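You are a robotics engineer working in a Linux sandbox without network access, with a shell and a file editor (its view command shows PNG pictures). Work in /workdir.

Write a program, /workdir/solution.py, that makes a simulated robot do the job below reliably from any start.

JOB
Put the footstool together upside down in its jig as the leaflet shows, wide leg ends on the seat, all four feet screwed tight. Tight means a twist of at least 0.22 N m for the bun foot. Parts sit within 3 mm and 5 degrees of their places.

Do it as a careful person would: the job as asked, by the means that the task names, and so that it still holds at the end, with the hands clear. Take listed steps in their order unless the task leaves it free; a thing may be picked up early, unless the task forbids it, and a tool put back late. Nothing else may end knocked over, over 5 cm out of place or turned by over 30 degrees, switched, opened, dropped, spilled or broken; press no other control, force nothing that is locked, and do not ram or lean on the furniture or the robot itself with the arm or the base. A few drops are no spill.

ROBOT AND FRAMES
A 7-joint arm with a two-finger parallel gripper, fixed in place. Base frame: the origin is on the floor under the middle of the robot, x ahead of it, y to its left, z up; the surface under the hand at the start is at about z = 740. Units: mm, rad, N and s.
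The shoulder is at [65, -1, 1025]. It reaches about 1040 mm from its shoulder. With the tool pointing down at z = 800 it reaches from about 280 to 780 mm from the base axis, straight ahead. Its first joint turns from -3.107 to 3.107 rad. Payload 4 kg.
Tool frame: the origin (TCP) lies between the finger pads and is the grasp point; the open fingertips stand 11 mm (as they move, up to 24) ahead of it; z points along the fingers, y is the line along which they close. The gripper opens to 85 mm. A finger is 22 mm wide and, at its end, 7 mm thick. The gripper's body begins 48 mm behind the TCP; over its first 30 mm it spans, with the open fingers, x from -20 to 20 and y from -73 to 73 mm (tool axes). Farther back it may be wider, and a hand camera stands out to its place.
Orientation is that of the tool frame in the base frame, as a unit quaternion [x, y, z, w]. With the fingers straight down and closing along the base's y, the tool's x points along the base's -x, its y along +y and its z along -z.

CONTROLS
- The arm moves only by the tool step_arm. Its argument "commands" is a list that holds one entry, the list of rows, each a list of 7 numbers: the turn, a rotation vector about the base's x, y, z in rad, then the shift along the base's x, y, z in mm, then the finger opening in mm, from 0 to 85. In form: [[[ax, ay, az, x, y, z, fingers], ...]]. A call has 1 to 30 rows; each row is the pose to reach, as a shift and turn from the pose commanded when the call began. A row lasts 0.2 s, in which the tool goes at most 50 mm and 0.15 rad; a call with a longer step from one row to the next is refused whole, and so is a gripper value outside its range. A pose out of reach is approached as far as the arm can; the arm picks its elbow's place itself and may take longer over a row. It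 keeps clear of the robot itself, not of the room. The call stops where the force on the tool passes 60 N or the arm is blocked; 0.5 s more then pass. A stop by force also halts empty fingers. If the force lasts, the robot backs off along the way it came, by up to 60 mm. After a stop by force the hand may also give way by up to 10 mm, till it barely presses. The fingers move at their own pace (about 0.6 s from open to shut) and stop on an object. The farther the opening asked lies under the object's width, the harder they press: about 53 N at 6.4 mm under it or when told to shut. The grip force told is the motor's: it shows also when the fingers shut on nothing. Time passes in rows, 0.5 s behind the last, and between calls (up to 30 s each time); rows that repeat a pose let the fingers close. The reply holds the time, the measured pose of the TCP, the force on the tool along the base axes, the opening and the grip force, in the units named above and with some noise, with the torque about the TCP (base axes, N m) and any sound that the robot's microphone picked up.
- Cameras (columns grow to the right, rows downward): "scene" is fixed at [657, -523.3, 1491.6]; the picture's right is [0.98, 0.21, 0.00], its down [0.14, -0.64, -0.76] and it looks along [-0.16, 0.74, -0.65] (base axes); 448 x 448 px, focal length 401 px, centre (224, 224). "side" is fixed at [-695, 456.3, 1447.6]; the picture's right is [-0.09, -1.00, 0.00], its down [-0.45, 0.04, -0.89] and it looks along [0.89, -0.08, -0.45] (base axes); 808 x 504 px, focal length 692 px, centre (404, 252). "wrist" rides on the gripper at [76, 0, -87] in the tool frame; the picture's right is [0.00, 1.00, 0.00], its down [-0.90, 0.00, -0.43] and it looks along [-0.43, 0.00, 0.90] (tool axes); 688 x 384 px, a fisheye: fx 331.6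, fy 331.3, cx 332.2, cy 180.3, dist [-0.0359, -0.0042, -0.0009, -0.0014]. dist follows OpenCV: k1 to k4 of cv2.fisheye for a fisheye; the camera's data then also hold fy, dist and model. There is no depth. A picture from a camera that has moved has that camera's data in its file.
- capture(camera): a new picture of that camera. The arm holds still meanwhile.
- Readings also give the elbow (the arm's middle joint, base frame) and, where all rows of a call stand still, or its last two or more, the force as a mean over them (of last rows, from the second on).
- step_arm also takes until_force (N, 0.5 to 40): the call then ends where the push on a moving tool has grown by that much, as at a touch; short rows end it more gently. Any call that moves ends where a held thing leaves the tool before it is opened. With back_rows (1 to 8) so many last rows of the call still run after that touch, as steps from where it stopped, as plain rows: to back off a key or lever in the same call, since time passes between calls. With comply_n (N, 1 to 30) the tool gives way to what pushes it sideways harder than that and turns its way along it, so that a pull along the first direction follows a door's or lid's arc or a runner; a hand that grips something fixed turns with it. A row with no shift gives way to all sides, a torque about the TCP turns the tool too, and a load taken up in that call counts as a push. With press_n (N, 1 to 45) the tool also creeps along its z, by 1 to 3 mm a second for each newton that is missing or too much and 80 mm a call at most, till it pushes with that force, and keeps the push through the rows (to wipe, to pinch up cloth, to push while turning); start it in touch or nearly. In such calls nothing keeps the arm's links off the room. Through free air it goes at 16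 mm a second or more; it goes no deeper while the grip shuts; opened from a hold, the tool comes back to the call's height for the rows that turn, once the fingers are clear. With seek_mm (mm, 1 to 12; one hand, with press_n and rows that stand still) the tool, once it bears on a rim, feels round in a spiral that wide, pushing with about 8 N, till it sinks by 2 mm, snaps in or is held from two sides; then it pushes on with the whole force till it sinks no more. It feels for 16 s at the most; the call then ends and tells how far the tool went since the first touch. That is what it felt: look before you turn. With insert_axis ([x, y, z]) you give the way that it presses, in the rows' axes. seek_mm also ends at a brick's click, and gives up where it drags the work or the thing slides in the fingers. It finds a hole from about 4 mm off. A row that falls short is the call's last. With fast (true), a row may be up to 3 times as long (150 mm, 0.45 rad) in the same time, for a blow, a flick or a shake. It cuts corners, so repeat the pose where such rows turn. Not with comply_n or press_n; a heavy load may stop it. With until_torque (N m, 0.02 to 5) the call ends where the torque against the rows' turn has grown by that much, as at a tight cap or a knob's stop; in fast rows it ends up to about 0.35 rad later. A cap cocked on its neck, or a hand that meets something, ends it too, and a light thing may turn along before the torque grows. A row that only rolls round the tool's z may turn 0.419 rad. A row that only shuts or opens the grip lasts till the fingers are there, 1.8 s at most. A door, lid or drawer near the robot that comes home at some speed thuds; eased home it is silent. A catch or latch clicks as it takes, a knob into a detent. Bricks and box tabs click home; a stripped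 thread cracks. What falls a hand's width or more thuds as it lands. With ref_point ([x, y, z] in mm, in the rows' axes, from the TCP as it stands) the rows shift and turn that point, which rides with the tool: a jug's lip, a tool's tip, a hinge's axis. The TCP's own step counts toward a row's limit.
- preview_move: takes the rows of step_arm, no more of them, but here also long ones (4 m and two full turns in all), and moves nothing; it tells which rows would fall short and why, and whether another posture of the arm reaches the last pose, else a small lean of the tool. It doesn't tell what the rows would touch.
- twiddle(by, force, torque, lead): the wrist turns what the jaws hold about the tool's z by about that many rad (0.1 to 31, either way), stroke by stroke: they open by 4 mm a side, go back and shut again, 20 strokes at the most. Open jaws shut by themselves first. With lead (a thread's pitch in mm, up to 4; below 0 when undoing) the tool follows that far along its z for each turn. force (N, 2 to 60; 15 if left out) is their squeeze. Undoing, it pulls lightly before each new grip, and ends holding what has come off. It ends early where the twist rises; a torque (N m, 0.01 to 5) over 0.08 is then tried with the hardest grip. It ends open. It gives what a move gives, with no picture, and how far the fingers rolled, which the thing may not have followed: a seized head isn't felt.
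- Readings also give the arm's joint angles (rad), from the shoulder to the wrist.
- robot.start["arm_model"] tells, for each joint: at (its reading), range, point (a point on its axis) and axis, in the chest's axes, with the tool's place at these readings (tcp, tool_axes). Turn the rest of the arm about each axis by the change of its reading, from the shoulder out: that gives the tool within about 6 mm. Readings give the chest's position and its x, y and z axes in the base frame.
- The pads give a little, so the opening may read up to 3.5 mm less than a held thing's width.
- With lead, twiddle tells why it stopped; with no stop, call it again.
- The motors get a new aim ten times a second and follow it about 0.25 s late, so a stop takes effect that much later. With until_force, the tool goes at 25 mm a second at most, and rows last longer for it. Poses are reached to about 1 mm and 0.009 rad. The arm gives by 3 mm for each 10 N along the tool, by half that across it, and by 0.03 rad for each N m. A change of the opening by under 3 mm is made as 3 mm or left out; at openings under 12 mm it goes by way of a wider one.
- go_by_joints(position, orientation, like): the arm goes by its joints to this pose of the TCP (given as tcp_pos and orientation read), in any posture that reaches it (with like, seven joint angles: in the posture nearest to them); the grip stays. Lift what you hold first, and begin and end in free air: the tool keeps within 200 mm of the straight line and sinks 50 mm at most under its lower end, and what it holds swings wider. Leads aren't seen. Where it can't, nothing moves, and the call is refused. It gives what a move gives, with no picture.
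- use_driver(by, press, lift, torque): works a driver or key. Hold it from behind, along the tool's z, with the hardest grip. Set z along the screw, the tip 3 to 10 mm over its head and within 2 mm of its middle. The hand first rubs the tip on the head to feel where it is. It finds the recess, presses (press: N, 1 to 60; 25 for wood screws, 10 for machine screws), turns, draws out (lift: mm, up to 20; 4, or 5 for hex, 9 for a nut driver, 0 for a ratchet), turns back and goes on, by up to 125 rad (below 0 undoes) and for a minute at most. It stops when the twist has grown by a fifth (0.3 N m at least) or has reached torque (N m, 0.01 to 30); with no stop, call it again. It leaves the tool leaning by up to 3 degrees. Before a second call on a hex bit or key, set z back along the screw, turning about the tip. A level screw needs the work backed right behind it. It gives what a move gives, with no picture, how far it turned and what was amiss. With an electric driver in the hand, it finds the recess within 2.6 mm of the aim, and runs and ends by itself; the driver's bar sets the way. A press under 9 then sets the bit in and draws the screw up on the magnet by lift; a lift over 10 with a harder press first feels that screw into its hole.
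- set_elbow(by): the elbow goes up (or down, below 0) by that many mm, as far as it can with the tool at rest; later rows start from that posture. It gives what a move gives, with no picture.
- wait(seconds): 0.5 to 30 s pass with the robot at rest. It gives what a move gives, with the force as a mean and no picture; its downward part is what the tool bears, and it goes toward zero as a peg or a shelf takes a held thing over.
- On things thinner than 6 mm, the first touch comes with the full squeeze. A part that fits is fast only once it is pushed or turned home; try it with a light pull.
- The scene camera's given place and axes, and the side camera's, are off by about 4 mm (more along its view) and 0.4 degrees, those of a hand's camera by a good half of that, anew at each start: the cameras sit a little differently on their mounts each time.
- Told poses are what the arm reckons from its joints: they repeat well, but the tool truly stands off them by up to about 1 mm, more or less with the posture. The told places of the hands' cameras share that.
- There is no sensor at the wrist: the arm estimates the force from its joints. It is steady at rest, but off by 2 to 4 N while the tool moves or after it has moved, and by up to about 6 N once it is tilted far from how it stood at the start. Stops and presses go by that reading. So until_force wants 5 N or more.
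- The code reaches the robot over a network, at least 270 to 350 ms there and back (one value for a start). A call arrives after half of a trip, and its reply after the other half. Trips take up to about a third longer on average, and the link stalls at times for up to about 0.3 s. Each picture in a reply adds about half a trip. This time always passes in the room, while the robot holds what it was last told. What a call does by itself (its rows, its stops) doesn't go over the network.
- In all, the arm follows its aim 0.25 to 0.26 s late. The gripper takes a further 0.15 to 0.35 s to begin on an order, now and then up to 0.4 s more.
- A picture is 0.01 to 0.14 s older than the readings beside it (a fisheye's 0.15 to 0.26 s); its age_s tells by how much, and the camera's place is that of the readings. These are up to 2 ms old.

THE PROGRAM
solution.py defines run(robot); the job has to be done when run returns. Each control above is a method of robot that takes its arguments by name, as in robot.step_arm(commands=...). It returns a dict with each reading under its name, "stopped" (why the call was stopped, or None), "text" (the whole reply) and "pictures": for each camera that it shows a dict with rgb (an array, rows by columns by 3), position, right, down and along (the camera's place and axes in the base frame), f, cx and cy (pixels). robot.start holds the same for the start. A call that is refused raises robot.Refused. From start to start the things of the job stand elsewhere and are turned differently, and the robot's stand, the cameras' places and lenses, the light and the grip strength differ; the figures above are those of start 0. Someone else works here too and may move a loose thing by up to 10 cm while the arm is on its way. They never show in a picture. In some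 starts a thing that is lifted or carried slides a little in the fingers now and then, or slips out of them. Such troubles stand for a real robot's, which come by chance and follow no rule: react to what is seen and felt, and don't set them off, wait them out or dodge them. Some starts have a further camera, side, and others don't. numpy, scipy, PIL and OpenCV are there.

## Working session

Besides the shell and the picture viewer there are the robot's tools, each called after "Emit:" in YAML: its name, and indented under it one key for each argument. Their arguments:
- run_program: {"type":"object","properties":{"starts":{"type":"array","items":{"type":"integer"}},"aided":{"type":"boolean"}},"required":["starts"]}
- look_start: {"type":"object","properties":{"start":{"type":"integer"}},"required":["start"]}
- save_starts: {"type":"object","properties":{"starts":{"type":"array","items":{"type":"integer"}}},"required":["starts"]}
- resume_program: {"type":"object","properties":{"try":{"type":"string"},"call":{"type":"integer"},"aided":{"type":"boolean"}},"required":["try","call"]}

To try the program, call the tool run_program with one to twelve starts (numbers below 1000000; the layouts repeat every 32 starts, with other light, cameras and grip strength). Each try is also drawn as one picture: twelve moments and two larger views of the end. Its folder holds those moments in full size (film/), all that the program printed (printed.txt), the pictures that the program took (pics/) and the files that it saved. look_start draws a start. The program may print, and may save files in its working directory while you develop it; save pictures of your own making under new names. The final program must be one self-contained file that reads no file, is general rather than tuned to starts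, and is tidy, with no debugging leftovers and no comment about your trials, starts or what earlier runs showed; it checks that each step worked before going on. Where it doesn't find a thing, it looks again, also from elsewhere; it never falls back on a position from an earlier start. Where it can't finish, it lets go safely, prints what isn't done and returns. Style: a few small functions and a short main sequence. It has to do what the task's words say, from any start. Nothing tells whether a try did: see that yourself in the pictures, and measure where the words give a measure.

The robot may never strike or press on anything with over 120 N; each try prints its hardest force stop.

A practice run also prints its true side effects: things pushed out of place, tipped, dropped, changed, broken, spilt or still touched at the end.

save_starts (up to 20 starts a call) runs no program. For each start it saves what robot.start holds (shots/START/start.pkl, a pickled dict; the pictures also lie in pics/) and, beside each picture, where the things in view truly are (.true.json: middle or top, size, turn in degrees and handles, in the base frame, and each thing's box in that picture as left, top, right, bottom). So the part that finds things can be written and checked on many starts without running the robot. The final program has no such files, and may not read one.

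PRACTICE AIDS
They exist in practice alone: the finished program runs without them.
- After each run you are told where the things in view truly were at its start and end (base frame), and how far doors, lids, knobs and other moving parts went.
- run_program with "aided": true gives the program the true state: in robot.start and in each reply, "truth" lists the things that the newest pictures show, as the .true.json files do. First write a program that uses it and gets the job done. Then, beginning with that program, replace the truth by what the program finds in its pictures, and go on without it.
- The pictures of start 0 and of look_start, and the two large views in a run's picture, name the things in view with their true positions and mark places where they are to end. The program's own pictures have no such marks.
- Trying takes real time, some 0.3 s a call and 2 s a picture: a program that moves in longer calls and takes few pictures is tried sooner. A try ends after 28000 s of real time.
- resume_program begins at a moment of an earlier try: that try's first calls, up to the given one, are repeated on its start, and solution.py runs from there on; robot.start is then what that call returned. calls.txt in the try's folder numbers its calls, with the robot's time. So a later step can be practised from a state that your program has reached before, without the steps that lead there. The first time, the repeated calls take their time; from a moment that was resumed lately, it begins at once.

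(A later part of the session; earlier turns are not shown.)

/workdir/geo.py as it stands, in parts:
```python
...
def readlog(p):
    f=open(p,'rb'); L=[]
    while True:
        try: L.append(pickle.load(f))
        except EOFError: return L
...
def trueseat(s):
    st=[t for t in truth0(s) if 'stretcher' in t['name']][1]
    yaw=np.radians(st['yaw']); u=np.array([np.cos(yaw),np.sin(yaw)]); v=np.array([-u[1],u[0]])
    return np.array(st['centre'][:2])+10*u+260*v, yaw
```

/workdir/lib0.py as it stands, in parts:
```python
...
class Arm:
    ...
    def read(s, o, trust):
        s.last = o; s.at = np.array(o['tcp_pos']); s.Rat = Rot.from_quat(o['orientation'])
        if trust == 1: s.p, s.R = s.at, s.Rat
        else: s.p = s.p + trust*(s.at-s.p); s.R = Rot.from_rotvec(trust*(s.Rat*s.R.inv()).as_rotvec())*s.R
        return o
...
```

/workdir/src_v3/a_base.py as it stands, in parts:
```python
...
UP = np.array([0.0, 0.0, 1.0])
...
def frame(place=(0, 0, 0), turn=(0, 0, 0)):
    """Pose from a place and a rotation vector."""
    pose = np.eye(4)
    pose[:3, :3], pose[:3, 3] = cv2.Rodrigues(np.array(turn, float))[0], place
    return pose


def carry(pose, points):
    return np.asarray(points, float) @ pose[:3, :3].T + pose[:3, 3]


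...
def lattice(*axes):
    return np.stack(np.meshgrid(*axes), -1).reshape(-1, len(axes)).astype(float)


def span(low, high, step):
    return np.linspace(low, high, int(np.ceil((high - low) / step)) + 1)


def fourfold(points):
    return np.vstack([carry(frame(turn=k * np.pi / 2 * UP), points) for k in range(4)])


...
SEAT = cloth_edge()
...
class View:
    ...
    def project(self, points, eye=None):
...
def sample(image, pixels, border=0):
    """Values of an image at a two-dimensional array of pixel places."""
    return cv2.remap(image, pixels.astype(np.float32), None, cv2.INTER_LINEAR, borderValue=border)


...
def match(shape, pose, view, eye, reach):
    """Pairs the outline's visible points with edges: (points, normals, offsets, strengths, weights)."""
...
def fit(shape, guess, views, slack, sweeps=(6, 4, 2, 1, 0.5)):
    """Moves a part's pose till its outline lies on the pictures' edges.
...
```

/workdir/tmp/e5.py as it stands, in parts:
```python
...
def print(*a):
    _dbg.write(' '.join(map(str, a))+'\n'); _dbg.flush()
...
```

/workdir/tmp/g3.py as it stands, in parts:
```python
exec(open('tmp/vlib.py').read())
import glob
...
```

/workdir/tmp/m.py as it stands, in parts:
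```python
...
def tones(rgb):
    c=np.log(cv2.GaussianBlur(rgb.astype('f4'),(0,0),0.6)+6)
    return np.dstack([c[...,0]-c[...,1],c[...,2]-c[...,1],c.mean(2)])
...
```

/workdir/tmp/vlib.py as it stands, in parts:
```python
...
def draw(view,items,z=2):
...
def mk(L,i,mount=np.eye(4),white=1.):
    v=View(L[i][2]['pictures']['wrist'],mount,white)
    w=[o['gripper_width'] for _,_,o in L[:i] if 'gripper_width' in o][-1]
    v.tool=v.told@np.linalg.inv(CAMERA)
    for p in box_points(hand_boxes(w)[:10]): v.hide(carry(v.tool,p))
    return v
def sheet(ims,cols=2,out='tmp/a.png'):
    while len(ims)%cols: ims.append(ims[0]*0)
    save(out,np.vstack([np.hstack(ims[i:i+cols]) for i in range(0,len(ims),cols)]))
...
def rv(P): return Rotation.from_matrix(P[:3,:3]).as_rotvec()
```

```bash
cd /workdir && (OMP_NUM_THREADS=1 timeout 550 python tmp/fake.py 30 slip v > tmp/f1.txt 2>&1 & OMP_NUM_THREADS=1 timeout 550 python tmp/fake.py 7 25 slip v > tmp/f2.txt 2>&1; wait); grep -v "plan_grasp.*lean" tmp/f1.txt | cut -c1-160 | tail -60;  grep -v "plan_grasp.*lean" tmp/f2.txt | grep -v "True" | cut -c1-160
```

```text
   [47] recover [] -> None 0.0s
   [51] seen_at ['leg'] -> False 0.3s
   [61] close_in [('leg', array([433., 207., 827.]), np.float64(-0.04))] -> True 0.4s
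   [61] pick [('leg', array([433., 207., 829.]), np.float64(-0.12))] -> True 1.6s
   [66] withdraw [] -> None 0.0s
   [67] recover [] -> None 0.0s
   [71] seen_at ['leg'] -> False 0.3s
   [81] close_in [('leg', array([310., 482., 807.]), np.float64(1.0))] -> True 0.4s
   [81] pick [('leg', array([309., 481., 807.]), np.float64(1.0))] -> True 1.0s
   [86] withdraw [] -> None 0.0s
   [87] recover [] -> None 0.0s
   [91] seen_at ['leg'] -> False 0.3s
   [101] close_in [('leg', array([310., 482., 771.]), np.float64(-0.07))] -> True 0.4s
   [101] pick [('leg', array([309., 481., 771.]), np.float64(-0.03))] -> True 1.1s
   [105] park [] -> None 0.3s
   [113] close_in [('leg', array([233., 587., 771.]), np.float64(-0.03))] -> True 0.4s
   [113] pick [('leg', array([233., 587., 771.]), np.float64(-0.06))] -> True 1.3s
   [117] park [] -> None 0.2s
   [125] close_in [('leg', array([185., 489., 807.]), np.float64(1.0))] -> True 0.4s
   [125] pick [('leg', array([186., 490., 807.]), np.float64(1.0))] -> True 1.0s
   [132] onto_rods [''] -> True 0.6s
   [135] slide_home [''] -> True 0.1s
   [149] close_in [('leg', array([435., 626., 759.]), np.float64(-0.04))] -> True 0.4s
   [149] pick [('leg', array([435., 626., 759.]), np.float64(-0.05))] -> True 1.3s
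   [153] park [] -> None 0.2s
   [161] close_in [('leg', array([230., 591., 771.]), np.float64(-0.05))] -> True 0.4s
   [161] pick [('leg', array([229., 591., 771.]), np.float64(-0.06))] -> True 1.1s
   [166] withdraw [] -> None 0.0s
   [167] recover [] -> None 0.0s
   [171] seen_at ['leg'] -> False 0.3s
   [189] close_in [('leg', array([230., 586., 771.]), np.float64(-0.03))] -> True 0.4s
   [189] pick [('leg', array([230., 586., 772.]), np.float64(0.02))] -> True 1.2s
   [193] park [] -> None 0.2s
   [201] close_in [('leg', array([214., 461., 807.]), np.float64(1.0))] -> True 0.4s
   [201] pick [('leg', array([214., 462., 807.]), np.float64(1.0))] -> True 1.1s
   [206] withdraw [] -> None 0.0s
   [207] recover [] -> None 0.0s
   [211] seen_at ['leg'] -> False 0.3s
   [221] close_in [('leg', array([321., 440., 771.]), np.float64(-0.05))] -> True 0.4s
   [221] pick [('leg', array([321., 439., 771.]), np.float64(-0.07))] -> True 1.4s
   [225] park [] -> None 0.2s
   [233] close_in [('leg', array([328., 407., 807.]), np.float64(1.0))] -> True 0.4s
   [233] pick [('leg', array([327., 406., 807.]), np.float64(1.0))] -> True 1.0s
   [240] onto_rods [''] -> True 0.5s
   [243] slide_home [''] -> True 0.1s
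   [269] pick [('leg', array([614.,  78., 771.]), np.float64(-0.08))] -> False 2.4s
   [337] withdraw [] -> None 0.0s
   [338] recover [] -> None 0.0s
Not done: setting the legs on their rods, and what follows it.
leg [ 78. -78.  55.] [0. 0. 1.]
leg [-78. -78.  55.] [0. 0. 1.]
leg [ -20. -249.  -37.] [-0.83  0.55 -0.06]
leg [78. 78. 55.] [0. 0. 1.]
stretcher [ -10. -195.  -48.] [0. 0. 1.]
stretcher [ -10. -260.  -48.] [0. 0. 1.]
foot [-146. -338.  -42.] [0. 0. 1.]
foot [ -81. -428.  -42.] [0. 0. 1.]
foot [   6. -469.  -54.] [0. 0. 1.]
foot [ 107. -457.  -49.] [ 0.   -0.47  0.88]
   sim 562 calls 338 real 117 warn [(41, '(slip)'), (99, 'held touches jig'), (161, '(slip)'), (219, 'held touches jig')] fails {'seen_at': 5, 'pick': 1} parks 
== layout 7
   [89] plan_grasp [('stretcher', array([583., 195., 760.]), np.float64(1.0))] -> None 0.0s
   [104] withdraw [] -> None 0.0s
   [105] recover [] -> None 0.1s
   [109] seen_at ['stretcher'] -> False 0.3s
   [111] plan_grasp [('stretcher', array([582., 194., 760.]), np.float64(1.0))] -> None 0.0s
   [126] withdraw [] -> None 0.0s
   [127] recover [] -> None 0.0s
   [131] seen_at ['stretcher'] -> False 0.3s
   [133] plan_grasp [('stretcher', array([582., 194., 760.]), np.float64(1.0))] -> None 0.0s
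   [166] withdraw [] -> None 0.0s
   [167] recover [] -> None 0.0s
   [171] seen_at ['stretcher'] -> False 0.4s
   [263] withdraw [] -> None 0.0s
   [264] recover [] -> None 0.0s
Not done: laying the stretchers on the legs, and what follows it.
leg [ 78. -78.  55.] [0. 0. 1.]
leg [-78.  78.  55.] [0. 0. 1.]
leg [-78. -78.  55.] [0. 0. 1.]
leg [78. 78. 55.] [0. 0. 1.]
stretcher [  0.  -0. 118.] [0. 0. 1.]
stretcher [  10. -121.    8.] [0. 0. 1.]
foot [-106. -353.  -42.] [0. 0. 1.]
foot [ -34. -319.  -42.] [0. 0. 1.]
foot [-103. -474.  -54.] [0. 0. 1.]
foot [ 105. -453.  -48.] [ 0.  -0.6  0.8]
== layout 25
   [28] withdraw [] -> None 0.0s
   [29] recover [] -> None 0.0s
   [33] seen_at ['leg'] -> False 0.3s
   [105] withdraw [] -> None 0.1s
   [106] recover [] -> None 0.1s
   [110] seen_at ['leg'] -> False 0.4s
   [133] withdraw [] -> None 0.0s
   [134] recover [] -> None 0.0s
   [138] seen_at ['leg'] -> False 0.3s
   [161] withdraw [] -> None 0.0s
   [162] recover [] -> None 0.1s
   [166] seen_at ['leg'] -> False 0.3s
   [188] park [] -> None 0.2s
   [206] plan_grasp [('stretcher', array([548., 159., 760.]), np.float64(1.0))] -> None 0.0s
   [289] withdraw [] -> None 0.0s
   [290] recover [] -> None 0.0s
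   [294] seen_at ['foot'] -> False 0.3s
   [379] withdraw [] -> None 0.0s
   [380] recover [] -> None 0.0s
   [384] seen_at ['foot'] -> False 0.3s
   [399] withdraw [] -> None 0.0s
   [400] recover [] -> None 0.0s
   [404] seen_at ['foot'] -> False 0.3s
   [408] plan_grasp [('foot', array([406., 225., 822.]), np.float64(1.0))] -> None 2.7s
   [410] pick [('foot', array([406., 225., 822.]), np.float64(1.0))] -> False 2.9s
   [434] plan_grasp [('foot', array([406., 225., 822.]), np.float64(1.0))] -> None 2.7s
   [436] pick [('foot', array([406., 225., 822.]), np.float64(1.0))] -> False 3.1s
   [438] plan_grasp [('foot', array([406., 225., 822.]), np.float64(1.0))] -> None 2.3s
   [440] pick [('foot', array([406., 225., 822.]), np.float64(1.0))] -> False 2.6s
   [454] plan_grasp [('foot', array([405., 225., 822.]), np.float64(1.0))] -> None 2.2s
   [456] pick [('foot', array([405., 225., 822.]), np.float64(1.0))] -> False 2.4s
   [456] plan_grasp [('foot', array([405., 225., 822.]), np.float64(1.0))] -> None 2.1s
   [458] pick [('foot', array([405., 225., 822.]), np.float64(1.0))] -> False 2.3s
   [462] plan_grasp [('foot', array([406., 225., 822.]), np.float64(1.0))] -> None 1.9s
   [464] pick [('foot', array([406., 225., 822.]), np.float64(1.0))] -> False 2.0s
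   [488] plan_grasp [('foot', array([406., 225., 822.]), np.float64(1.0))] -> None 1.8s
   [490] pick [('foot', array([406., 225., 822.]), np.float64(1.0))] -> False 2.0s
   [492] plan_grasp [('foot', array([406., 225., 822.]), np.float64(1.0))] -> None 1.8s
   [494] pick [('foot', array([406., 225., 822.]), np.float64(1.0))] -> False 2.0s
   [498] plan_grasp [('foot', array([406., 225., 822.]), np.float64(1.0))] -> None 1.8s
   [500] pick [('foot', array([406., 225., 822.]), np.float64(1.0))] -> False 2.0s
   [510] plan_grasp [('foot', array([406., 225., 822.]), np.float64(1.0))] -> None 1.8s
   [512] pick [('foot', array([406., 225., 822.]), np.float64(1.0))] -> False 2.1s
   [516] withdraw [] -> None 0.0s
   [517] recover [] -> None 0.0s
Not done: screwing on the feet, and what follows it.
leg [78. 78. 55.] [0. 0. 1.]
leg [ 78. -78.  55.] [0. 0. 1.]
leg [-78.  78.  55.] [0. 0. 1.]
leg [-78. -78.  55.] [0. 0. 1.]
stretcher [  0.  -0. 118.] [0. 0. 1.]
stretcher [ -0.   0. 118.] [0. 0. 1.]
foot [ 78. -78. 140.] [0. 0. 1.]
foot [-64. -48.  14.] [0. 0. 1.]
foot [-78. -78. 140.] [0. 0. 1.]
foot [ 78.  78. 140.] [0. 0. 1.]
```

Emit:
run_program:
  starts: [64,66,70,71,87,89,76,78,80,82,91,65]

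```text
start 64: the program ran to its end; ended at 847 s after 315 calls; force stops 0; side effects: none; picture: runs/017_start64/film.png
truly, at the start (base frame, mm): turned stool leg middle [253.0, 576.0, 807.0], turned 174.0 degrees; turned stool leg middle [379.0, 543.0, 807.0], turned 77.0 degrees; turned stool leg middle [153.0, 518.0, 807.0], turned 68.0 degrees; turned stool leg middle [391.0, 678.0, 807.0], turned 180.0 degrees; notched stretcher middle [654.0, 195.0, 760.0], turned 45.0 degrees; notched stretcher middle [700.0, 149.0, 760.0], turned 45.0 degrees; bun foot middle [704.0, -57.0, 766.0], turned 77.0 degrees; bun foot middle [796.0, -63.0, 754.0], turned -70.0 degrees; bun foot middle [586.0, -36.0, 761.0], turned -49.0 degrees; bun foot middle [893.0, 197.0, 761.0], turned -38.0 degrees; padded stool top middle [523.0, 340.0, 850.0], turned -45.0 degrees; stool jig middle [502.0, 318.0, 761.0], turned -45.0 degrees
truly, at the end (base frame, mm): turned stool leg middle [523.0, 229.0, 863.0], turned 132.0 degrees; turned stool leg middle [524.0, 450.0, 863.0], turned 63.0 degrees; turned stool leg middle [633.0, 339.0, 863.0], turned 17.0 degrees; turned stool leg middle [412.0, 341.0, 863.0], turned 160.0 degrees; notched stretcher middle [523.0, 340.0, 926.0], turned 0.0 degrees; notched stretcher middle [524.0, 340.0, 926.0], turned 90.0 degrees; bun foot middle [634.0, 340.0, 948.0], turned 79.0 degrees; bun foot middle [523.0, 230.0, 948.0], turned -52.0 degrees; bun foot middle [524.0, 451.0, 948.0], turned -83.0 degrees; bun foot middle [413.0, 341.0, 948.0], turned -21.0 degrees; padded stool top middle [523.0, 340.0, 850.0], turned -45.0 degrees; stool jig middle [502.0, 318.0, 761.0], turned -45.0 degrees
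The footstool is assembled and its feet are tight.

start 66: the program ran to its end; ended at 757 s after 263 calls; force stops 0; side effects: none; picture: runs/017_start66/film.png
truly, at the start (base frame, mm): turned stool leg middle [261.0, 586.0, 807.0], turned -165.0 degrees; turned stool leg middle [379.0, 605.0, 807.0], turned -153.0 degrees; turned stool leg middle [295.0, 527.0, 807.0], turned -39.0 degrees; turned stool leg middle [440.0, 690.0, 807.0], turned 114.0 degrees; notched stretcher middle [689.0, 230.0, 760.0], turned 45.0 degrees; notched stretcher middle [735.0, 184.0, 760.0], turned 45.0 degrees; bun foot middle [735.0, 5.0, 766.0], turned 31.0 degrees; bun foot middle [757.0, 127.0, 766.0], turned -172.0 degrees; bun foot middle [605.0, 68.0, 766.0], turned -152.0 degrees; bun foot middle [894.0, 120.0, 766.0], turned -169.0 degrees; padded stool top middle [558.0, 375.0, 850.0], turned -45.0 degrees
truly, at the end (base frame, mm): turned stool leg middle [669.0, 374.0, 863.0], turned 153.0 degrees; turned stool leg middle [559.0, 485.0, 863.0], turned -170.0 degrees; turned stool leg middle [559.0, 264.0, 863.0], turned -74.0 degrees; turned stool leg middle [449.0, 375.0, 863.0], turned 99.0 degrees; notched stretcher middle [560.0, 375.0, 926.0], turned 0.0 degrees; notched stretcher middle [560.0, 376.0, 926.0], turned 90.0 degrees; bun foot middle [669.0, 375.0, 948.0], turned 34.0 degrees; bun foot middle [559.0, 485.0, 948.0], turned -137.0 degrees; bun foot middle [449.0, 375.0, 948.0], turned -133.0 degrees; bun foot middle [559.0, 265.0, 948.0], turned -168.0 degrees; padded stool top middle [559.0, 375.0, 850.0], turned -45.0 degrees; stool jig middle [537.0, 354.0, 761.0], turned -45.0 degrees
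The footstool is assembled and its feet are tight.

start 70: the program ran to its end; ended at 775 s after 306 calls; force stops 0; side effects: none; picture: runs/017_start70/film.png
truly, at the start (base frame, mm): turned stool leg middle [191.0, 447.0, 807.0], turned -78.0 degrees; turned stool leg middle [438.0, 604.0, 759.0], turned 136.0 degrees; turned stool leg middle [232.0, 298.0, 807.0], turned -111.0 degrees; turned stool leg middle [293.0, 530.0, 807.0], turned -35.0 degrees; notched stretcher middle [619.0, 89.0, 760.0], turned 45.0 degrees; notched stretcher middle [665.0, 43.0, 760.0], turned 45.0 degrees; bun foot middle [594.0, -128.0, 766.0], turned 115.0 degrees; bun foot middle [760.0, -81.0, 766.0], turned -96.0 degrees; bun foot middle [677.0, -184.0, 766.0], turned -141.0 degrees; bun foot middle [835.0, -27.0, 766.0], turned -55.0 degrees
truly, at the end (base frame, mm): turned stool leg middle [487.0, 124.0, 863.0], turned -137.0 degrees; turned stool leg middle [376.0, 236.0, 863.0], turned 123.0 degrees; turned stool leg middle [597.0, 234.0, 863.0], turned -140.0 degrees; turned stool leg middle [488.0, 345.0, 863.0], turned -57.0 degrees; notched stretcher middle [488.0, 235.0, 926.0], turned 0.0 degrees; notched stretcher middle [487.0, 235.0, 926.0], turned 90.0 degrees; bun foot middle [597.0, 234.0, 948.0], turned 130.0 degrees; bun foot middle [488.0, 345.0, 948.0], turned -46.0 degrees; bun foot middle [486.0, 124.0, 948.0], turned -116.0 degrees; bun foot middle [377.0, 236.0, 948.0], turned -40.0 degrees; padded stool top middle [487.0, 235.0, 850.0], turned -45.0 degrees; stool jig middle [467.0, 213.0, 761.0], turned -45.0 degrees
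The footstool is assembled and its feet are tight.

start 71: the program ran to its end; ended at 740 s after 283 calls; force stops 0; side effects: none; picture: runs/017_start71/film.png
truly, at the start (base frame, mm): turned stool leg middle [187.0, 424.0, 807.0], turned -90.0 degrees; turned stool leg middle [321.0, 666.0, 807.0], turned 148.0 degrees; turned stool leg middle [174.0, 557.0, 807.0], turned 41.0 degrees; turned stool leg middle [293.0, 543.0, 807.0], turned -177.0 degrees; notched stretcher middle [583.0, 195.0, 760.0], turned 45.0 degrees; notched stretcher middle [629.0, 149.0, 760.0], turned 45.0 degrees; bun foot middle [627.0, 15.0, 766.0], turned 59.0 degrees; bun foot middle [654.0, 90.0, 766.0], turned -15.0 degrees; bun foot middle [715.0, -68.0, 754.0], turned 78.0 degrees; bun foot middle [847.0, 94.0, 760.0], turned 147.0 degrees; padded stool top middle [452.0, 340.0, 850.0], turned -45.0 degrees; stool jig middle [431.0, 318.0, 761.0], turned -45.0 degrees
truly, at the end (base frame, mm): turned stool leg middle [561.0, 339.0, 863.0], turned -133.0 degrees; turned stool leg middle [340.0, 340.0, 863.0], turned 123.0 degrees; turned stool leg middle [450.0, 229.0, 863.0], turned -8.0 degrees; turned stool leg middle [450.0, 449.0, 863.0], turned 161.0 degrees; notched stretcher middle [451.0, 339.0, 926.0], turned 0.0 degrees; notched stretcher middle [451.0, 339.0, 926.0], turned 90.0 degrees; bun foot middle [561.0, 338.0, 948.0], turned 59.0 degrees; bun foot middle [450.0, 229.0, 948.0], turned 7.0 degrees; bun foot middle [451.0, 449.0, 948.0], turned 126.0 degrees; bun foot middle [340.0, 340.0, 948.0], turned -178.0 degrees; padded stool top middle [451.0, 339.0, 850.0], turned -45.0 degrees; stool jig middle [431.0, 318.0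, 761.0], turned -45.0 degrees
The footstool is assembled and its feet are tight.

start 87: the program ran to its end; ended at 716 s after 272 calls; force stops 0; side effects: none; picture: runs/017_start87/film.png
truly, at the start (base frame, mm): turned stool leg middle [401.0, 429.0, 807.0], turned 66.0 degrees; turned stool leg middle [512.0, 503.0, 807.0], turned -135.0 degrees; turned stool leg middle [273.0, 463.0, 807.0], turned -46.0 degrees; turned stool leg middle [440.0, 480.0, 807.0], turned 151.0 degrees; notched stretcher middle [725.0, 124.0, 760.0], turned 45.0 degrees; notched stretcher middle [771.0, 78.0, 760.0], turned 45.0 degrees; bun foot middle [773.0, -111.0, 766.0], turned -115.0 degrees; bun foot middle [862.0, -5.0, 766.0], turned 55.0 degrees; bun foot middle [643.0, -58.0, 766.0], turned 146.0 degrees; bun foot middle [986.0, 77.0, 766.0], turned -3.0 degrees; padded stool top middle [594.0, 269.0, 850.0], turned -45.0 degrees; stool jig middle [573.0, 248.0, 761.0], turned -45.0 degrees; footstool leaflet middle [775.0, 497.0, 873.0], turned -39.0 degrees
truly, at the end (base frame, mm): turned stool leg middle [593.0, 158.0, 863.0], turned 29.0 degrees; turned stool leg middle [484.0, 270.0, 863.0], turned -153.0 degrees; turned stool leg middle [705.0, 268.0, 863.0], turned -82.0 degrees; turned stool leg middle [595.0, 380.0, 863.0], turned 129.0 degrees; notched stretcher middle [595.0, 270.0, 926.0], turned 0.0 degrees; notched stretcher middle [595.0, 270.0, 926.0], turned 90.0 degrees; bun foot middle [594.0, 159.0, 948.0], turned -111.0 degrees; bun foot middle [595.0, 380.0, 948.0], turned 78.0 degrees; bun foot middle [705.0, 269.0, 948.0], turned 151.0 degrees; bun foot middle [484.0, 270.0, 948.0], turned 15.0 degrees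; padded stool top middle [594.0, 270.0, 850.0], turned -45.0 degrees; stool jig middle [573.0, 248.0, 761.0], turned -45.0 degrees
The footstool is assembled and its feet are tight.

start 89: the program ran to its end; ended at 785 s after 300 calls; force stops 0; side effects: none; picture: runs/017_start89/film.png
truly, at the start (base frame, mm): turned stool leg middle [99.0, 558.0, 807.0], turned -85.0 degrees; turned stool leg middle [319.0, 542.0, 807.0], turned 122.0 degrees; turned stool leg middle [143.0, 351.0, 807.0], turned 71.0 degrees; turned stool leg middle [287.0, 629.0, 807.0], turned -102.0 degrees; notched stretcher middle [548.0, 159.0, 760.0], turned 45.0 degrees; notched stretcher middle [594.0, 113.0, 760.0], turned 45.0 degrees; bun foot middle [440.0, -1.0, 766.0], turned -32.0 degrees; bun foot middle [518.0, -109.0, 761.0], turned -92.0 degrees; bun foot middle [632.0, -83.0, 766.0], turned -63.0 degrees; bun foot middle [754.0, 52.0, 766.0], turned -15.0 degrees; padded stool top middle [417.0, 304.0, 850.0], turned -45.0 degrees; stool jig middle [396.0, 283.0, 761.0], turned -45.0 degrees; footstool leaflet middle [613.0, 544.0, 873.0], turned -45.0 degrees
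truly, at the end (base frame, mm): turned stool leg middle [414.0, 193.0, 863.0], turned -139.0 degrees; turned stool leg middle [415.0, 414.0, 863.0], turned 102.0 degrees; turned stool leg middle [525.0, 303.0, 863.0], turned 24.0 degrees; turned stool leg middle [304.0, 304.0, 863.0], turned -126.0 degrees; notched stretcher middle [415.0, 304.0, 926.0], turned 0.0 degrees; notched stretcher middle [415.0, 303.0, 926.0], turned 90.0 degrees; bun foot middle [415.0, 414.0, 948.0], turned -3.0 degrees; bun foot middle [305.0, 304.0, 948.0], turned -123.0 degrees; bun foot middle [525.0, 303.0, 948.0], turned -57.0 degrees; bun foot middle [414.0, 193.0, 948.0], turned 5.0 degrees; padded stool top middle [415.0, 304.0, 850.0], turned -45.0 degrees; stool jig middle [396.0, 283.0, 761.0], turned -45.0 degrees
The footstool is assembled and its feet are tight.

start 76: the program ran to its end; ended at 723 s after 279 calls; force stops 0; side effects: none; picture: runs/017_start76/film.png
truly, at the start (base frame, mm): turned stool leg middle [399.0, 478.0, 807.0], turned 104.0 degrees; turned stool leg middle [363.0, 608.0, 807.0], turned 138.0 degrees; turned stool leg middle [261.0, 427.0, 807.0], turned -70.0 degrees; turned stool leg middle [478.0, 591.0, 807.0], turned 26.0 degrees; notched stretcher middle [689.0, 159.0, 760.0], turned 45.0 degrees; notched stretcher middle [735.0, 113.0, 760.0], turned 45.0 degrees; bun foot middle [735.0, 22.0, 766.0], turned -148.0 degrees; bun foot middle [776.0, -53.0, 766.0], turned 54.0 degrees; bun foot middle [650.0, -80.0, 766.0], turned -151.0 degrees; bun foot middle [920.0, 27.0, 761.0], turned -163.0 degrees
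truly, at the end (base frame, mm): turned stool leg middle [556.0, 194.0, 863.0], turned 64.0 degrees; turned stool leg middle [558.0, 415.0, 863.0], turned 119.0 degrees; turned stool leg middle [667.0, 303.0, 863.0], turned -106.0 degrees; turned stool leg middle [447.0, 305.0, 863.0], turned 15.0 degrees; notched stretcher middle [558.0, 304.0, 926.0], turned -1.0 degrees; notched stretcher middle [558.0, 304.0, 926.0], turned 89.0 degrees; bun foot middle [668.0, 304.0, 948.0], turned -155.0 degrees; bun foot middle [556.0, 194.0, 948.0], turned 54.0 degrees; bun foot middle [558.0, 415.0, 948.0], turned -101.0 degrees; bun foot middle [447.0, 306.0, 948.0], turned -117.0 degrees; padded stool top middle [557.0, 305.0, 850.0], turned -46.0 degrees; stool jig middle [537.0, 283.0, 761.0], turned -45.0 degrees
The footstool is assembled and its feet are tight.

start 78: the program ran to its end; ended at 705 s after 276 calls; force stops 0; side effects: none; picture: runs/017_start78/film.png
truly, at the start (base frame, mm): turned stool leg middle [188.0, 318.0, 807.0], turned -114.0 degrees; turned stool leg middle [323.0, 581.0, 807.0], turned 81.0 degrees; turned stool leg middle [188.0, 495.0, 807.0], turned 90.0 degrees; turned stool leg middle [284.0, 531.0, 807.0], turned -127.0 degrees; notched stretcher middle [583.0, 124.0, 760.0], turned 45.0 degrees; notched stretcher middle [629.0, 78.0, 760.0], turned 45.0 degrees; bun foot middle [684.0, -56.0, 766.0], turned -176.0 degrees; bun foot middle [630.0, -129.0, 766.0], turned 47.0 degrees; bun foot middle [496.0, -57.0, 766.0], turned -176.0 degrees; bun foot middle [866.0, 86.0, 760.0], turned -10.0 degrees; padded stool top middle [453.0, 269.0, 850.0], turned -45.0 degrees; stool jig middle [431.0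, 247.0, 761.0], turned -45.0 degrees; footstool leaflet middle [621.0, 500.0, 873.0], turned -45.0 degrees
truly, at the end (base frame, mm): turned stool leg middle [561.0, 267.0, 863.0], turned -152.0 degrees; turned stool leg middle [340.0, 269.0, 863.0], turned 60.0 degrees; turned stool leg middle [449.0, 158.0, 863.0], turned 29.0 degrees; turned stool leg middle [451.0, 378.0, 863.0], turned -149.0 degrees; notched stretcher middle [452.0, 269.0, 926.0], turned -1.0 degrees; notched stretcher middle [451.0, 268.0, 926.0], turned 90.0 degrees; bun foot middle [450.0, 158.0, 948.0], turned -155.0 degrees; bun foot middle [561.0, 267.0, 948.0], turned 57.0 degrees; bun foot middle [452.0, 379.0, 948.0], turned -146.0 degrees; bun foot middle [340.0, 270.0, 948.0], turned -10.0 degrees; padded stool top middle [451.0, 269.0, 850.0], turned -46.0 degrees; stool jig middle [431.0, 248.0, 761.0], turned -45.0 degrees
The footstool is assembled and its feet are tight.

start 80: the program ran to its end; ended at 702 s after 280 calls; force stops 0; side effects: none; picture: runs/017_start80/film.png
truly, at the start (base frame, mm): turned stool leg middle [224.0, 455.0, 807.0], turned 114.0 degrees; turned stool leg middle [245.0, 561.0, 807.0], turned 109.0 degrees; turned stool leg middle [151.0, 514.0, 807.0], turned 133.0 degrees; turned stool leg middle [317.0, 587.0, 807.0], turned 1.0 degrees; notched stretcher middle [583.0, 124.0, 760.0], turned 45.0 degrees; notched stretcher middle [629.0, 78.0, 760.0], turned 45.0 degrees; bun foot middle [491.0, -65.0, 766.0], turned 59.0 degrees; bun foot middle [674.0, -100.0, 766.0], turned -17.0 degrees; bun foot middle [698.0, -2.0, 766.0], turned 95.0 degrees; bun foot middle [817.0, -9.0, 759.0], turned 141.0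 degrees
truly, at the end (base frame, mm): turned stool leg middle [561.0, 269.0, 863.0], turned 73.0 degrees; turned stool leg middle [452.0, 380.0, 863.0], turned 82.0 degrees; turned stool leg middle [450.0, 159.0, 863.0], turned 72.0 degrees; turned stool leg middle [340.0, 271.0, 863.0], turned -20.0 degrees; notched stretcher middle [451.0, 270.0, 926.0], turned 0.0 degrees; notched stretcher middle [451.0, 270.0, 926.0], turned 90.0 degrees; bun foot middle [561.0, 268.0, 948.0], turned 67.0 degrees; bun foot middle [450.0, 159.0, 948.0], turned 8.0 degrees; bun foot middle [452.0, 380.0, 948.0], turned 141.0 degrees; bun foot middle [341.0, 271.0, 948.0], turned 160.0 degrees; padded stool top middle [451.0, 269.0, 850.0], turned -46.0 degrees; stool jig middle [431.0, 248.0, 761.0], turned -45.0 degrees
The footstool is assembled and its feet are tight.

start 82: the program ran to its end; ended at 984 s after 378 calls; force stops 0; side effects: none; picture: runs/017_start82/film.png
truly, at the start (base frame, mm): turned stool leg middle [281.0, 184.0, 807.0], turned 101.0 degrees; turned stool leg middle [502.0, 179.0, 807.0], turned -115.0 degrees; turned stool leg middle [431.0, 264.0, 807.0], turned -170.0 degrees; turned stool leg middle [568.0, 174.0, 807.0], turned 0.0 degrees; notched stretcher middle [450.0, -275.0, 760.0], turned 0.0 degrees; notched stretcher middle [450.0, -340.0, 760.0], turned 0.0 degrees; bun foot middle [239.0, -314.0, 761.0], turned -168.0 degrees; bun foot middle [473.0, -491.0, 766.0], turned 4.0 degrees; bun foot middle [436.0, -408.0, 766.0], turned -26.0 degrees; bun foot middle [625.0, -456.0, 759.0], turned -60.0 degrees; padded stool top middle [460.0, -80.0, 850.0], turned -90.0 degrees
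truly, at the end (base frame, mm): turned stool leg middle [384.0, 1.0, 863.0], turned -169.0 degrees; turned stool leg middle [381.0, -156.0, 863.0], turned -171.0 degrees; turned stool leg middle [537.0, -158.0, 863.0], turned 136.0 degrees; turned stool leg middle [540.0, -2.0, 863.0], turned -20.0 degrees; notched stretcher middle [459.0, -80.0, 926.0], turned -46.0 degrees; notched stretcher middle [460.0, -80.0, 926.0], turned 44.0 degrees; bun foot middle [539.0, -2.0, 948.0], turned -162.0 degrees; bun foot middle [537.0, -158.0, 948.0], turned 4.0 degrees; bun foot middle [381.0, -156.0, 948.0], turned 1.0 degrees; bun foot middle [383.0, 0.0, 948.0], turned -32.0 degrees; padded stool top middle [460.0, -79.0, 850.0], turned -91.0 degrees; stool jig middle [430.0, -80.0, 761.0], turned -90.0 degrees
The footstool is assembled and its feet are tight.

start 91: the program ran to its end; ended at 743 s after 287 calls; force stops 0; side effects: none; picture: runs/017_start91/film.png
truly, at the start (base frame, mm): turned stool leg middle [106.0, 515.0, 807.0], turned 147.0 degrees; turned stool leg middle [320.0, 554.0, 807.0], turned 32.0 degrees; turned stool leg middle [133.0, 334.0, 807.0], turned 45.0 degrees; turned stool leg middle [280.0, 636.0, 807.0], turned 165.0 degrees; notched stretcher middle [548.0, 159.0, 760.0], turned 45.0 degrees; notched stretcher middle [594.0, 113.0, 760.0], turned 45.0 degrees; bun foot middle [683.0, 12.0, 766.0], turned 132.0 degrees; bun foot middle [741.0, -46.0, 754.0], turned -176.0 degrees; bun foot middle [481.0, -38.0, 766.0], turned 27.0 degrees; bun foot middle [819.0, 61.0, 759.0], turned 13.0 degrees; padded stool top middle [417.0, 304.0, 850.0], turned -45.0 degrees; stool jig middle [396.0, 283.0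, 761.0], turned -45.0 degrees; footstool leaflet middle [609.0, 499.0, 873.0], turned -47.0 degrees
truly, at the end (base frame, mm): turned stool leg middle [415.0, 193.0, 863.0], turned 91.0 degrees; turned stool leg middle [416.0, 414.0, 863.0], turned 12.0 degrees; turned stool leg middle [526.0, 302.0, 863.0], turned -3.0 degrees; turned stool leg middle [304.0, 304.0, 863.0], turned 139.0 degrees; notched stretcher middle [416.0, 304.0, 926.0], turned -1.0 degrees; notched stretcher middle [416.0, 304.0, 926.0], turned 90.0 degrees; bun foot middle [526.0, 303.0, 948.0], turned 122.0 degrees; bun foot middle [415.0, 194.0, 948.0], turned -143.0 degrees; bun foot middle [305.0, 305.0, 948.0], turned 62.0 degrees; bun foot middle [416.0, 414.0, 948.0], turned 65.0 degrees; padded stool top middle [415.0, 304.0, 850.0], turned -45.0 degrees; stool jig middle [396.0, 283.0, 761.0], turned -45.0 degrees
The footstool is assembled and its feet are tight.

start 65: the program ran to its end; ended at 89 s after 47 calls; force stops 0; side effects: none; picture: runs/017_start65/film.png
truly, at the start (base frame, mm): turned stool leg middle [321.0, 127.0, 807.0], turned 28.0 degrees; turned stool leg middle [579.0, 151.0, 807.0], turned -3.0 degrees; turned stool leg middle [315.0, 240.0, 807.0], turned 116.0 degrees; turned stool leg middle [561.0, 223.0, 807.0], turned -39.0 degrees; notched stretcher middle [450.0, -325.0, 760.0], turned 0.0 degrees; notched stretcher middle [450.0, -390.0, 760.0], turned 0.0 degrees; bun foot middle [321.0, -468.0, 766.0], turned -26.0 degrees; bun foot middle [409.0, -449.0, 766.0], turned -156.0 degrees; bun foot middle [376.0, -548.0, 766.0], turned 45.0 degrees; bun foot middle [500.0, -498.0, 766.0], turned 78.0 degrees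; padded stool top middle [460.0, -130.0, 850.0], turned -90.0 degrees; stool jig middle [430.0, -130.0, 761.0], turned -90.0 degrees; footstool leaflet middle [764.0, -155.0, 873.0], turned -80.0 degrees
truly, at the end (base frame, mm): turned stool leg middle [321.0, 127.0, 807.0], turned 28.0 degrees; turned stool leg middle [579.0, 151.0, 807.0], turned -3.0 degrees; turned stool leg middle [315.0, 240.0, 807.0], turned 116.0 degrees; turned stool leg middle [561.0, 223.0, 807.0], turned -39.0 degrees; notched stretcher middle [450.0, -325.0, 760.0], turned 0.0 degrees; notched stretcher middle [450.0, -390.0, 760.0], turned 0.0 degrees; bun foot middle [321.0, -468.0, 766.0], turned -26.0 degrees; bun foot middle [409.0, -449.0, 766.0], turned -156.0 degrees; bun foot middle [376.0, -548.0, 766.0], turned 45.0 degrees; bun foot middle [500.0, -498.0, 766.0], turned 78.0 degrees; padded stool top middle [460.0, -130.0, 850.0], turned -90.0 degrees; stool jig middle [430.0, -130.0, 761.0], turned -90.0 degrees; footstool leaflet middle [764.0, -155.0, 873.0], turned -80.0 degrees
Not done: finding the seat, and what follows it.
```

```bash
cd /workdir && cat runs/017_start65/dbg.txt | cut -c1-200; ls runs/017_start65/pics; cat runs/017_start65/calls.txt | cut -c1-150 | head -60
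```

```text
[3 t10]       fit seat [ 462.4 -128.6  808. ] moved [2.4 3.4 0. ] [ 0.    0.   -0.02] q0.44 
[6 t14]       fit seat [ 462.  -128.7  808. ] moved [2.  3.3 0. ] [ 0.    0.   -0.02] q0.47 
[13 t25]       fit seat [ 462.4 -128.8  808. ] moved [2.4 3.2 0. ] [ 0.    0.   -0.02] q0.44 
[16 t28]       fit seat [ 461.8 -128.5  808. ] moved [ 1.8 -0.5  0. ] [ 0.    0.   -0.02] q0.46 
[23 t42]       fit seat [ 461.8 -128.5  808. ] moved [1.8 3.5 0. ] [ 0.    0.   -0.02] q0.46 
[30 t53]       fit seat [ 463.2 -127.   808. ] moved [3.2 1.  0. ] [ 0.  0. -0.] q0.50 
[33 t57]       fit seat [ 463.5 -127.1  808. ] moved [-0.5  0.9  0. ] [ 0.  0. -0.] q0.48 
[40 t74]       fit seat [ 462.1 -128.9  808. ] moved [2.1 3.1 0. ] [ 0.    0.   -0.02] q0.45 
[47 t88]       fit seat [ 462.1 -128.8  808. ] moved [2.1 3.2 0. ] [ 0.    0.   -0.02] q0.44 
[47 t88] find_seat  -> False (21.1s)
[47 t88] end
000_scene.json
000_scene.png
000_side.json
000_side.png
000_wrist.json
000_wrist.png
004_wrist.json
004_wrist.png
007_wrist.json
007_wrist.png
011_scene.json
011_scene.png
012_wrist.json
012_wrist.png
016_wrist.json
016_wrist.png
019_wrist.json
019_wrist.png
023_scene.json
023_scene.png
024_wrist.json
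024_wrist.png
028_wrist.json
028_wrist.png
032_scene.json
032_scene.png
033_wrist.json
033_wrist.png
037_wrist.json
037_wrist.png
040_wrist.json
040_wrist.png
045_scene.json
045_scene.png
046_wrist.json
046_wrist.png
050_wrist.json
050_wrist.png
054_scene.json
054_scene.png
055_wrist.json
055_wrist.png
059_wrist.json
059_wrist.png
1 2.5 s step_arm
2 10.2 s go_by_joints
3 10.5 s capture
4 13.4 s step_arm
5 14.4 s go_by_joints
6 14.6 s capture
7 17.2 s step_arm
8 19.2 s go_by_joints
9 19.4 s capture
10 19.9 s capture
11 22.6 s step_arm
12 24.6 s go_by_joints
13 24.9 s capture
14 27.5 s step_arm
15 28.5 s go_by_joints
16 28.8 s capture
17 29.9 s step_arm
18 34.1 s go_by_joints
19 34.4 s capture
20 34.9 s capture
21 37.5 s step_arm
22 41.8 s go_by_joints
23 42.0 s capture
24 44.7 s step_arm
25 47.1 s go_by_joints
26 47.4 s capture
27 47.9 s capture
28 50.6 s step_arm
29 53.0 s go_by_joints
30 53.3 s capture
31 56.4 s step_arm
32 57.4 s go_by_joints
33 57.6 s capture
34 58.8 s step_arm
35 64.7 s go_by_joints
36 64.9 s capture
37 65.3 s capture
38 67.8 s step_arm
39 73.6 s go_by_joints
40 73.9 s capture
41 76.4 s step_arm
42 80.5 s go_by_joints
43 80.8 s capture
44 81.2 s capture
45 84.0 s step_arm
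46 88.2 s go_by_joints
47 88.5 s capture
```

View /workdir/runs/017_start65/film.png

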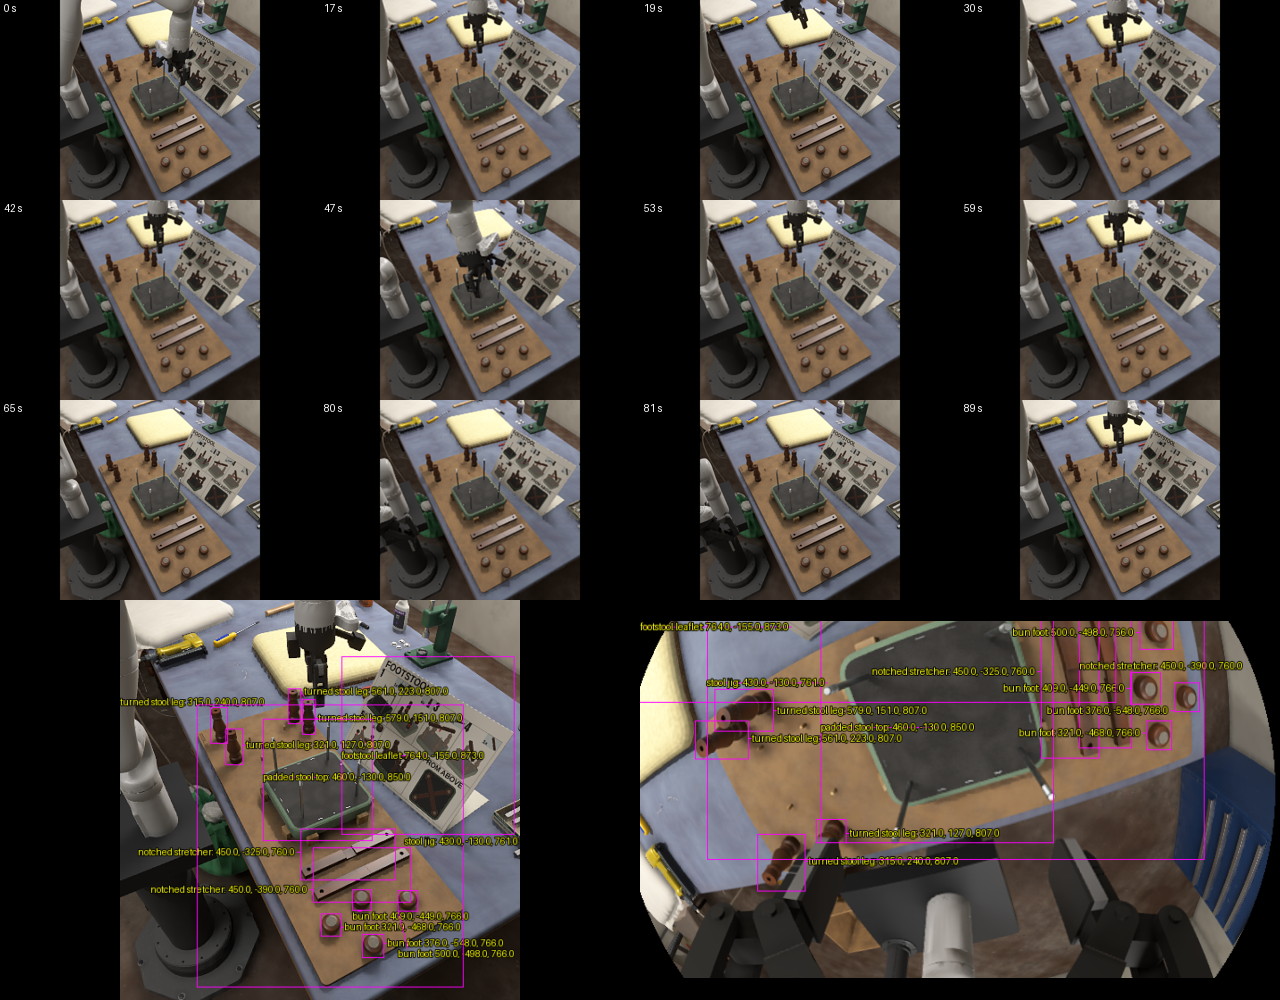

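```bash
cd /workdir && cat > tmp/h1.py <<'EOF'
exec(open('tmp/vlib.py').read())
L=readlog('runs/017_start65/log.pkl')
c,yaw=trueseat(1); g=frame([*c,808],yaw*UP); print(c,yaw)
v=mk(L,3)
seat,q,_=fit(SEAT,g,[v],(15,15,0,0,0,.1),(24,16,10,6,3,1)); print(seat[:3,3],q)
pts,n,off,st,w=match(SEAT,seat,v,v.eye,3)
miss=(v.project(carry(seat,pts))*n).sum(1)-off
print(len(pts),w.sum()); print(st.round(1)); print(miss.round(1))
s2,q2,m=fit(SEAT,g,[v],(15,15,0,0,0,.1,3,3,4,.005,.005,.005),(24,16,10,6,3,1)); print(s2[:3,3],q2,m[:3,3],rv(m))
cloth=carry(seat,lattice(span(-60,60,10),span(-60,60,10),[0])); print(np.median(sample(v.rgb,v.project(cloth)[None])[0],0))
rim=carry(seat,fourfold(lattice([110],span(-60,60,10),[0]))); print(np.median(sample(v.rgb,v.project(rim)[None])[0],0))
sheet([draw(v,[(SEAT,seat,q)]),cv2.resize(np.dstack([v.tones[...,2]*255]*3).astype('u1'),None,fx=2,fy=2)],1)
EOF
OMP_NUM_THREADS=1 python tmp/h1.py; for f in runs/01[37]_*/dbg.txt; do echo $f $(grep "fit seat" $f | head -2 | grep -o "q[0-9.]*") $(grep "fit seat" $f | sed -n 2p | sed 's/.*q[0-9.]* //'); done
```

```text
[ 460. -130.] 0.0
[ 462.36 -128.61  808.  ] 0.449825039525418
155 0.9143692742282288
[0.  0.  0.  0.  1.  1.  1.  1.  1.  1.  1.  1.  1.  1.  1.  1.  1.  1.  1.  1.  1.  1.  1.  1.  1.  1.  1.  1.  1.  1.  1.  1.  1.  1.  1.  1.  1.  0.1 0.2 1.  1.  1.  1.  1.  1.  1.  1.  1.  1.
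 1.  1.  1.  1.  1.  1.  1.  1.  1.  1.  1.  1.  1.  1.  1.  1.  1.  1.  1.  1.  1.  1.  1.  1.  1.  1.  0.  1.  1.  1.  1.  1.  1.  1.  1.  1.  1.  1.  1.  1.  1.  1.  1.  1.  1.  1.  1.  1.  1.
 1.  1.  1.  1.  1.  1.  1.  1.  1.  1.  1.  1.  1.  1.  1.  0.  1.  1.  1.  1.  1.  1.  1.  1.  1.  1.  1.  1.  1.  1.  1.  1.  1.  1.  1.  1.  1.  1.  1.  1.  1.  1.  1.  1.  1.  1.  1.  1.  1.
 1.  1.  1.  1.  1.  0.8 0.2 1. ]
[ 0.   0.   1.5  2.1  1.3  1.9  1.8  1.4  1.4  1.3  1.3  1.1  1.2  1.1  1.   0.8  0.7  0.7  0.5  0.5  0.4  0.4  0.4  0.1  0.1 -0.  -0.  -0.2 -0.2 -0.4 -0.5 -0.2  0.5  1.5  2.1  2.4  2.5  2.6  2.8
  2.4  2.4  2.3  2.2  2.   2.2  2.1  2.   2.   1.9  1.8  1.5  1.4  1.5  1.4  1.3  1.2  1.   1.   1.   0.7  0.7  0.9  0.8  0.7  0.4  0.2  0.4  0.1  0.1  0.1  0.1  0.1  0.2  0.6  1.4  1.6  1.9  2.3
  2.1  2.1  2.2  2.   1.7  1.7  1.8  1.5  1.6 -1.   1.5  1.3  1.2  1.3  1.2  1.1  1.2 -1.4  1.3  0.8  0.8  0.8  0.6  0.4  0.6  0.8  0.6  0.2  0.2  0.2  0.1 -0.1  0.  -0.1  0.2 -0.5  0.6  1.3  1.6
  1.9  2.2  2.2  2.3  2.1  2.   2.   1.7  1.7  1.6  1.8  1.6  1.5  1.4  1.3  1.3  1.2  1.2  1.   1.2  0.8  0.9  0.8  0.7  0.6  0.6  0.3  0.5  0.3  0.2  0.1 -0.  -0.2 -0.3 -0.1  2.4  2.9 -0.7]
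[ 462.12 -128.64  808.  ] 0.9327509229184279 [ 0.07 -1.31  5.14] [0. 0. 0.]
[76.11 74.88 70.96]
[144.78 166.46 139.45]
runs/013_start36/dbg.txt q0.90 q0.94 [-1.3 0.5 0.4]
runs/013_start42/dbg.txt q0.95 q0.95 [-0.9 -0.1 2.2]
runs/013_start45/dbg.txt q0.93 q0.94 [-0.6 -1.1 0.9]
runs/013_start47/dbg.txt q0.81 q0.93 [ 0.5 -1.6 1.5]
runs/013_start52/dbg.txt q0.95 q0.95 [ 0.5 -1. 1.2]
runs/013_start56/dbg.txt q0.60 q0.96 [ 0.3 -3. 3.1]
runs/013_start61/dbg.txt q0.96 q0.96 [-1.5 -2.3 -0.2]
runs/013_start62/dbg.txt q0.98 q0.97 [ 0.8 -0.7 0.9]
runs/017_start64/dbg.txt q0.95 q0.96 [-1.5 -0.7 -2.2]
runs/017_start65/dbg.txt q0.44 q0.47
runs/017_start66/dbg.txt q0.72 q0.94 [-1.1 -1.4 2.1]
runs/017_start70/dbg.txt q0.86 q0.93 [1.4 0.1 2.5]
runs/017_start71/dbg.txt q0.90 q0.95 [ 0.9 -0. 2.4]
runs/017_start76/dbg.txt q0.92 q0.96 [ 0.4 0.1 -1.2]
runs/017_start78/dbg.txt q0.97 q0.95 [ 0.2 -0.8 -2.3]
runs/017_start80/dbg.txt q0.92 q0.94 [ 2.2 -1.7 -2.2]
runs/017_start82/dbg.txt q0.94 q0.94 [-1.9 0.5 -0.2]
runs/017_start87/dbg.txt q0.95 q0.96 [ 1.6 -1.1 1.1]
runs/017_start89/dbg.txt q0.95 q0.95 [-1.5 -1.2 1.9]
runs/017_start91/dbg.txt q0.66 q0.96 [-0.9 -1.7 2.4]
```

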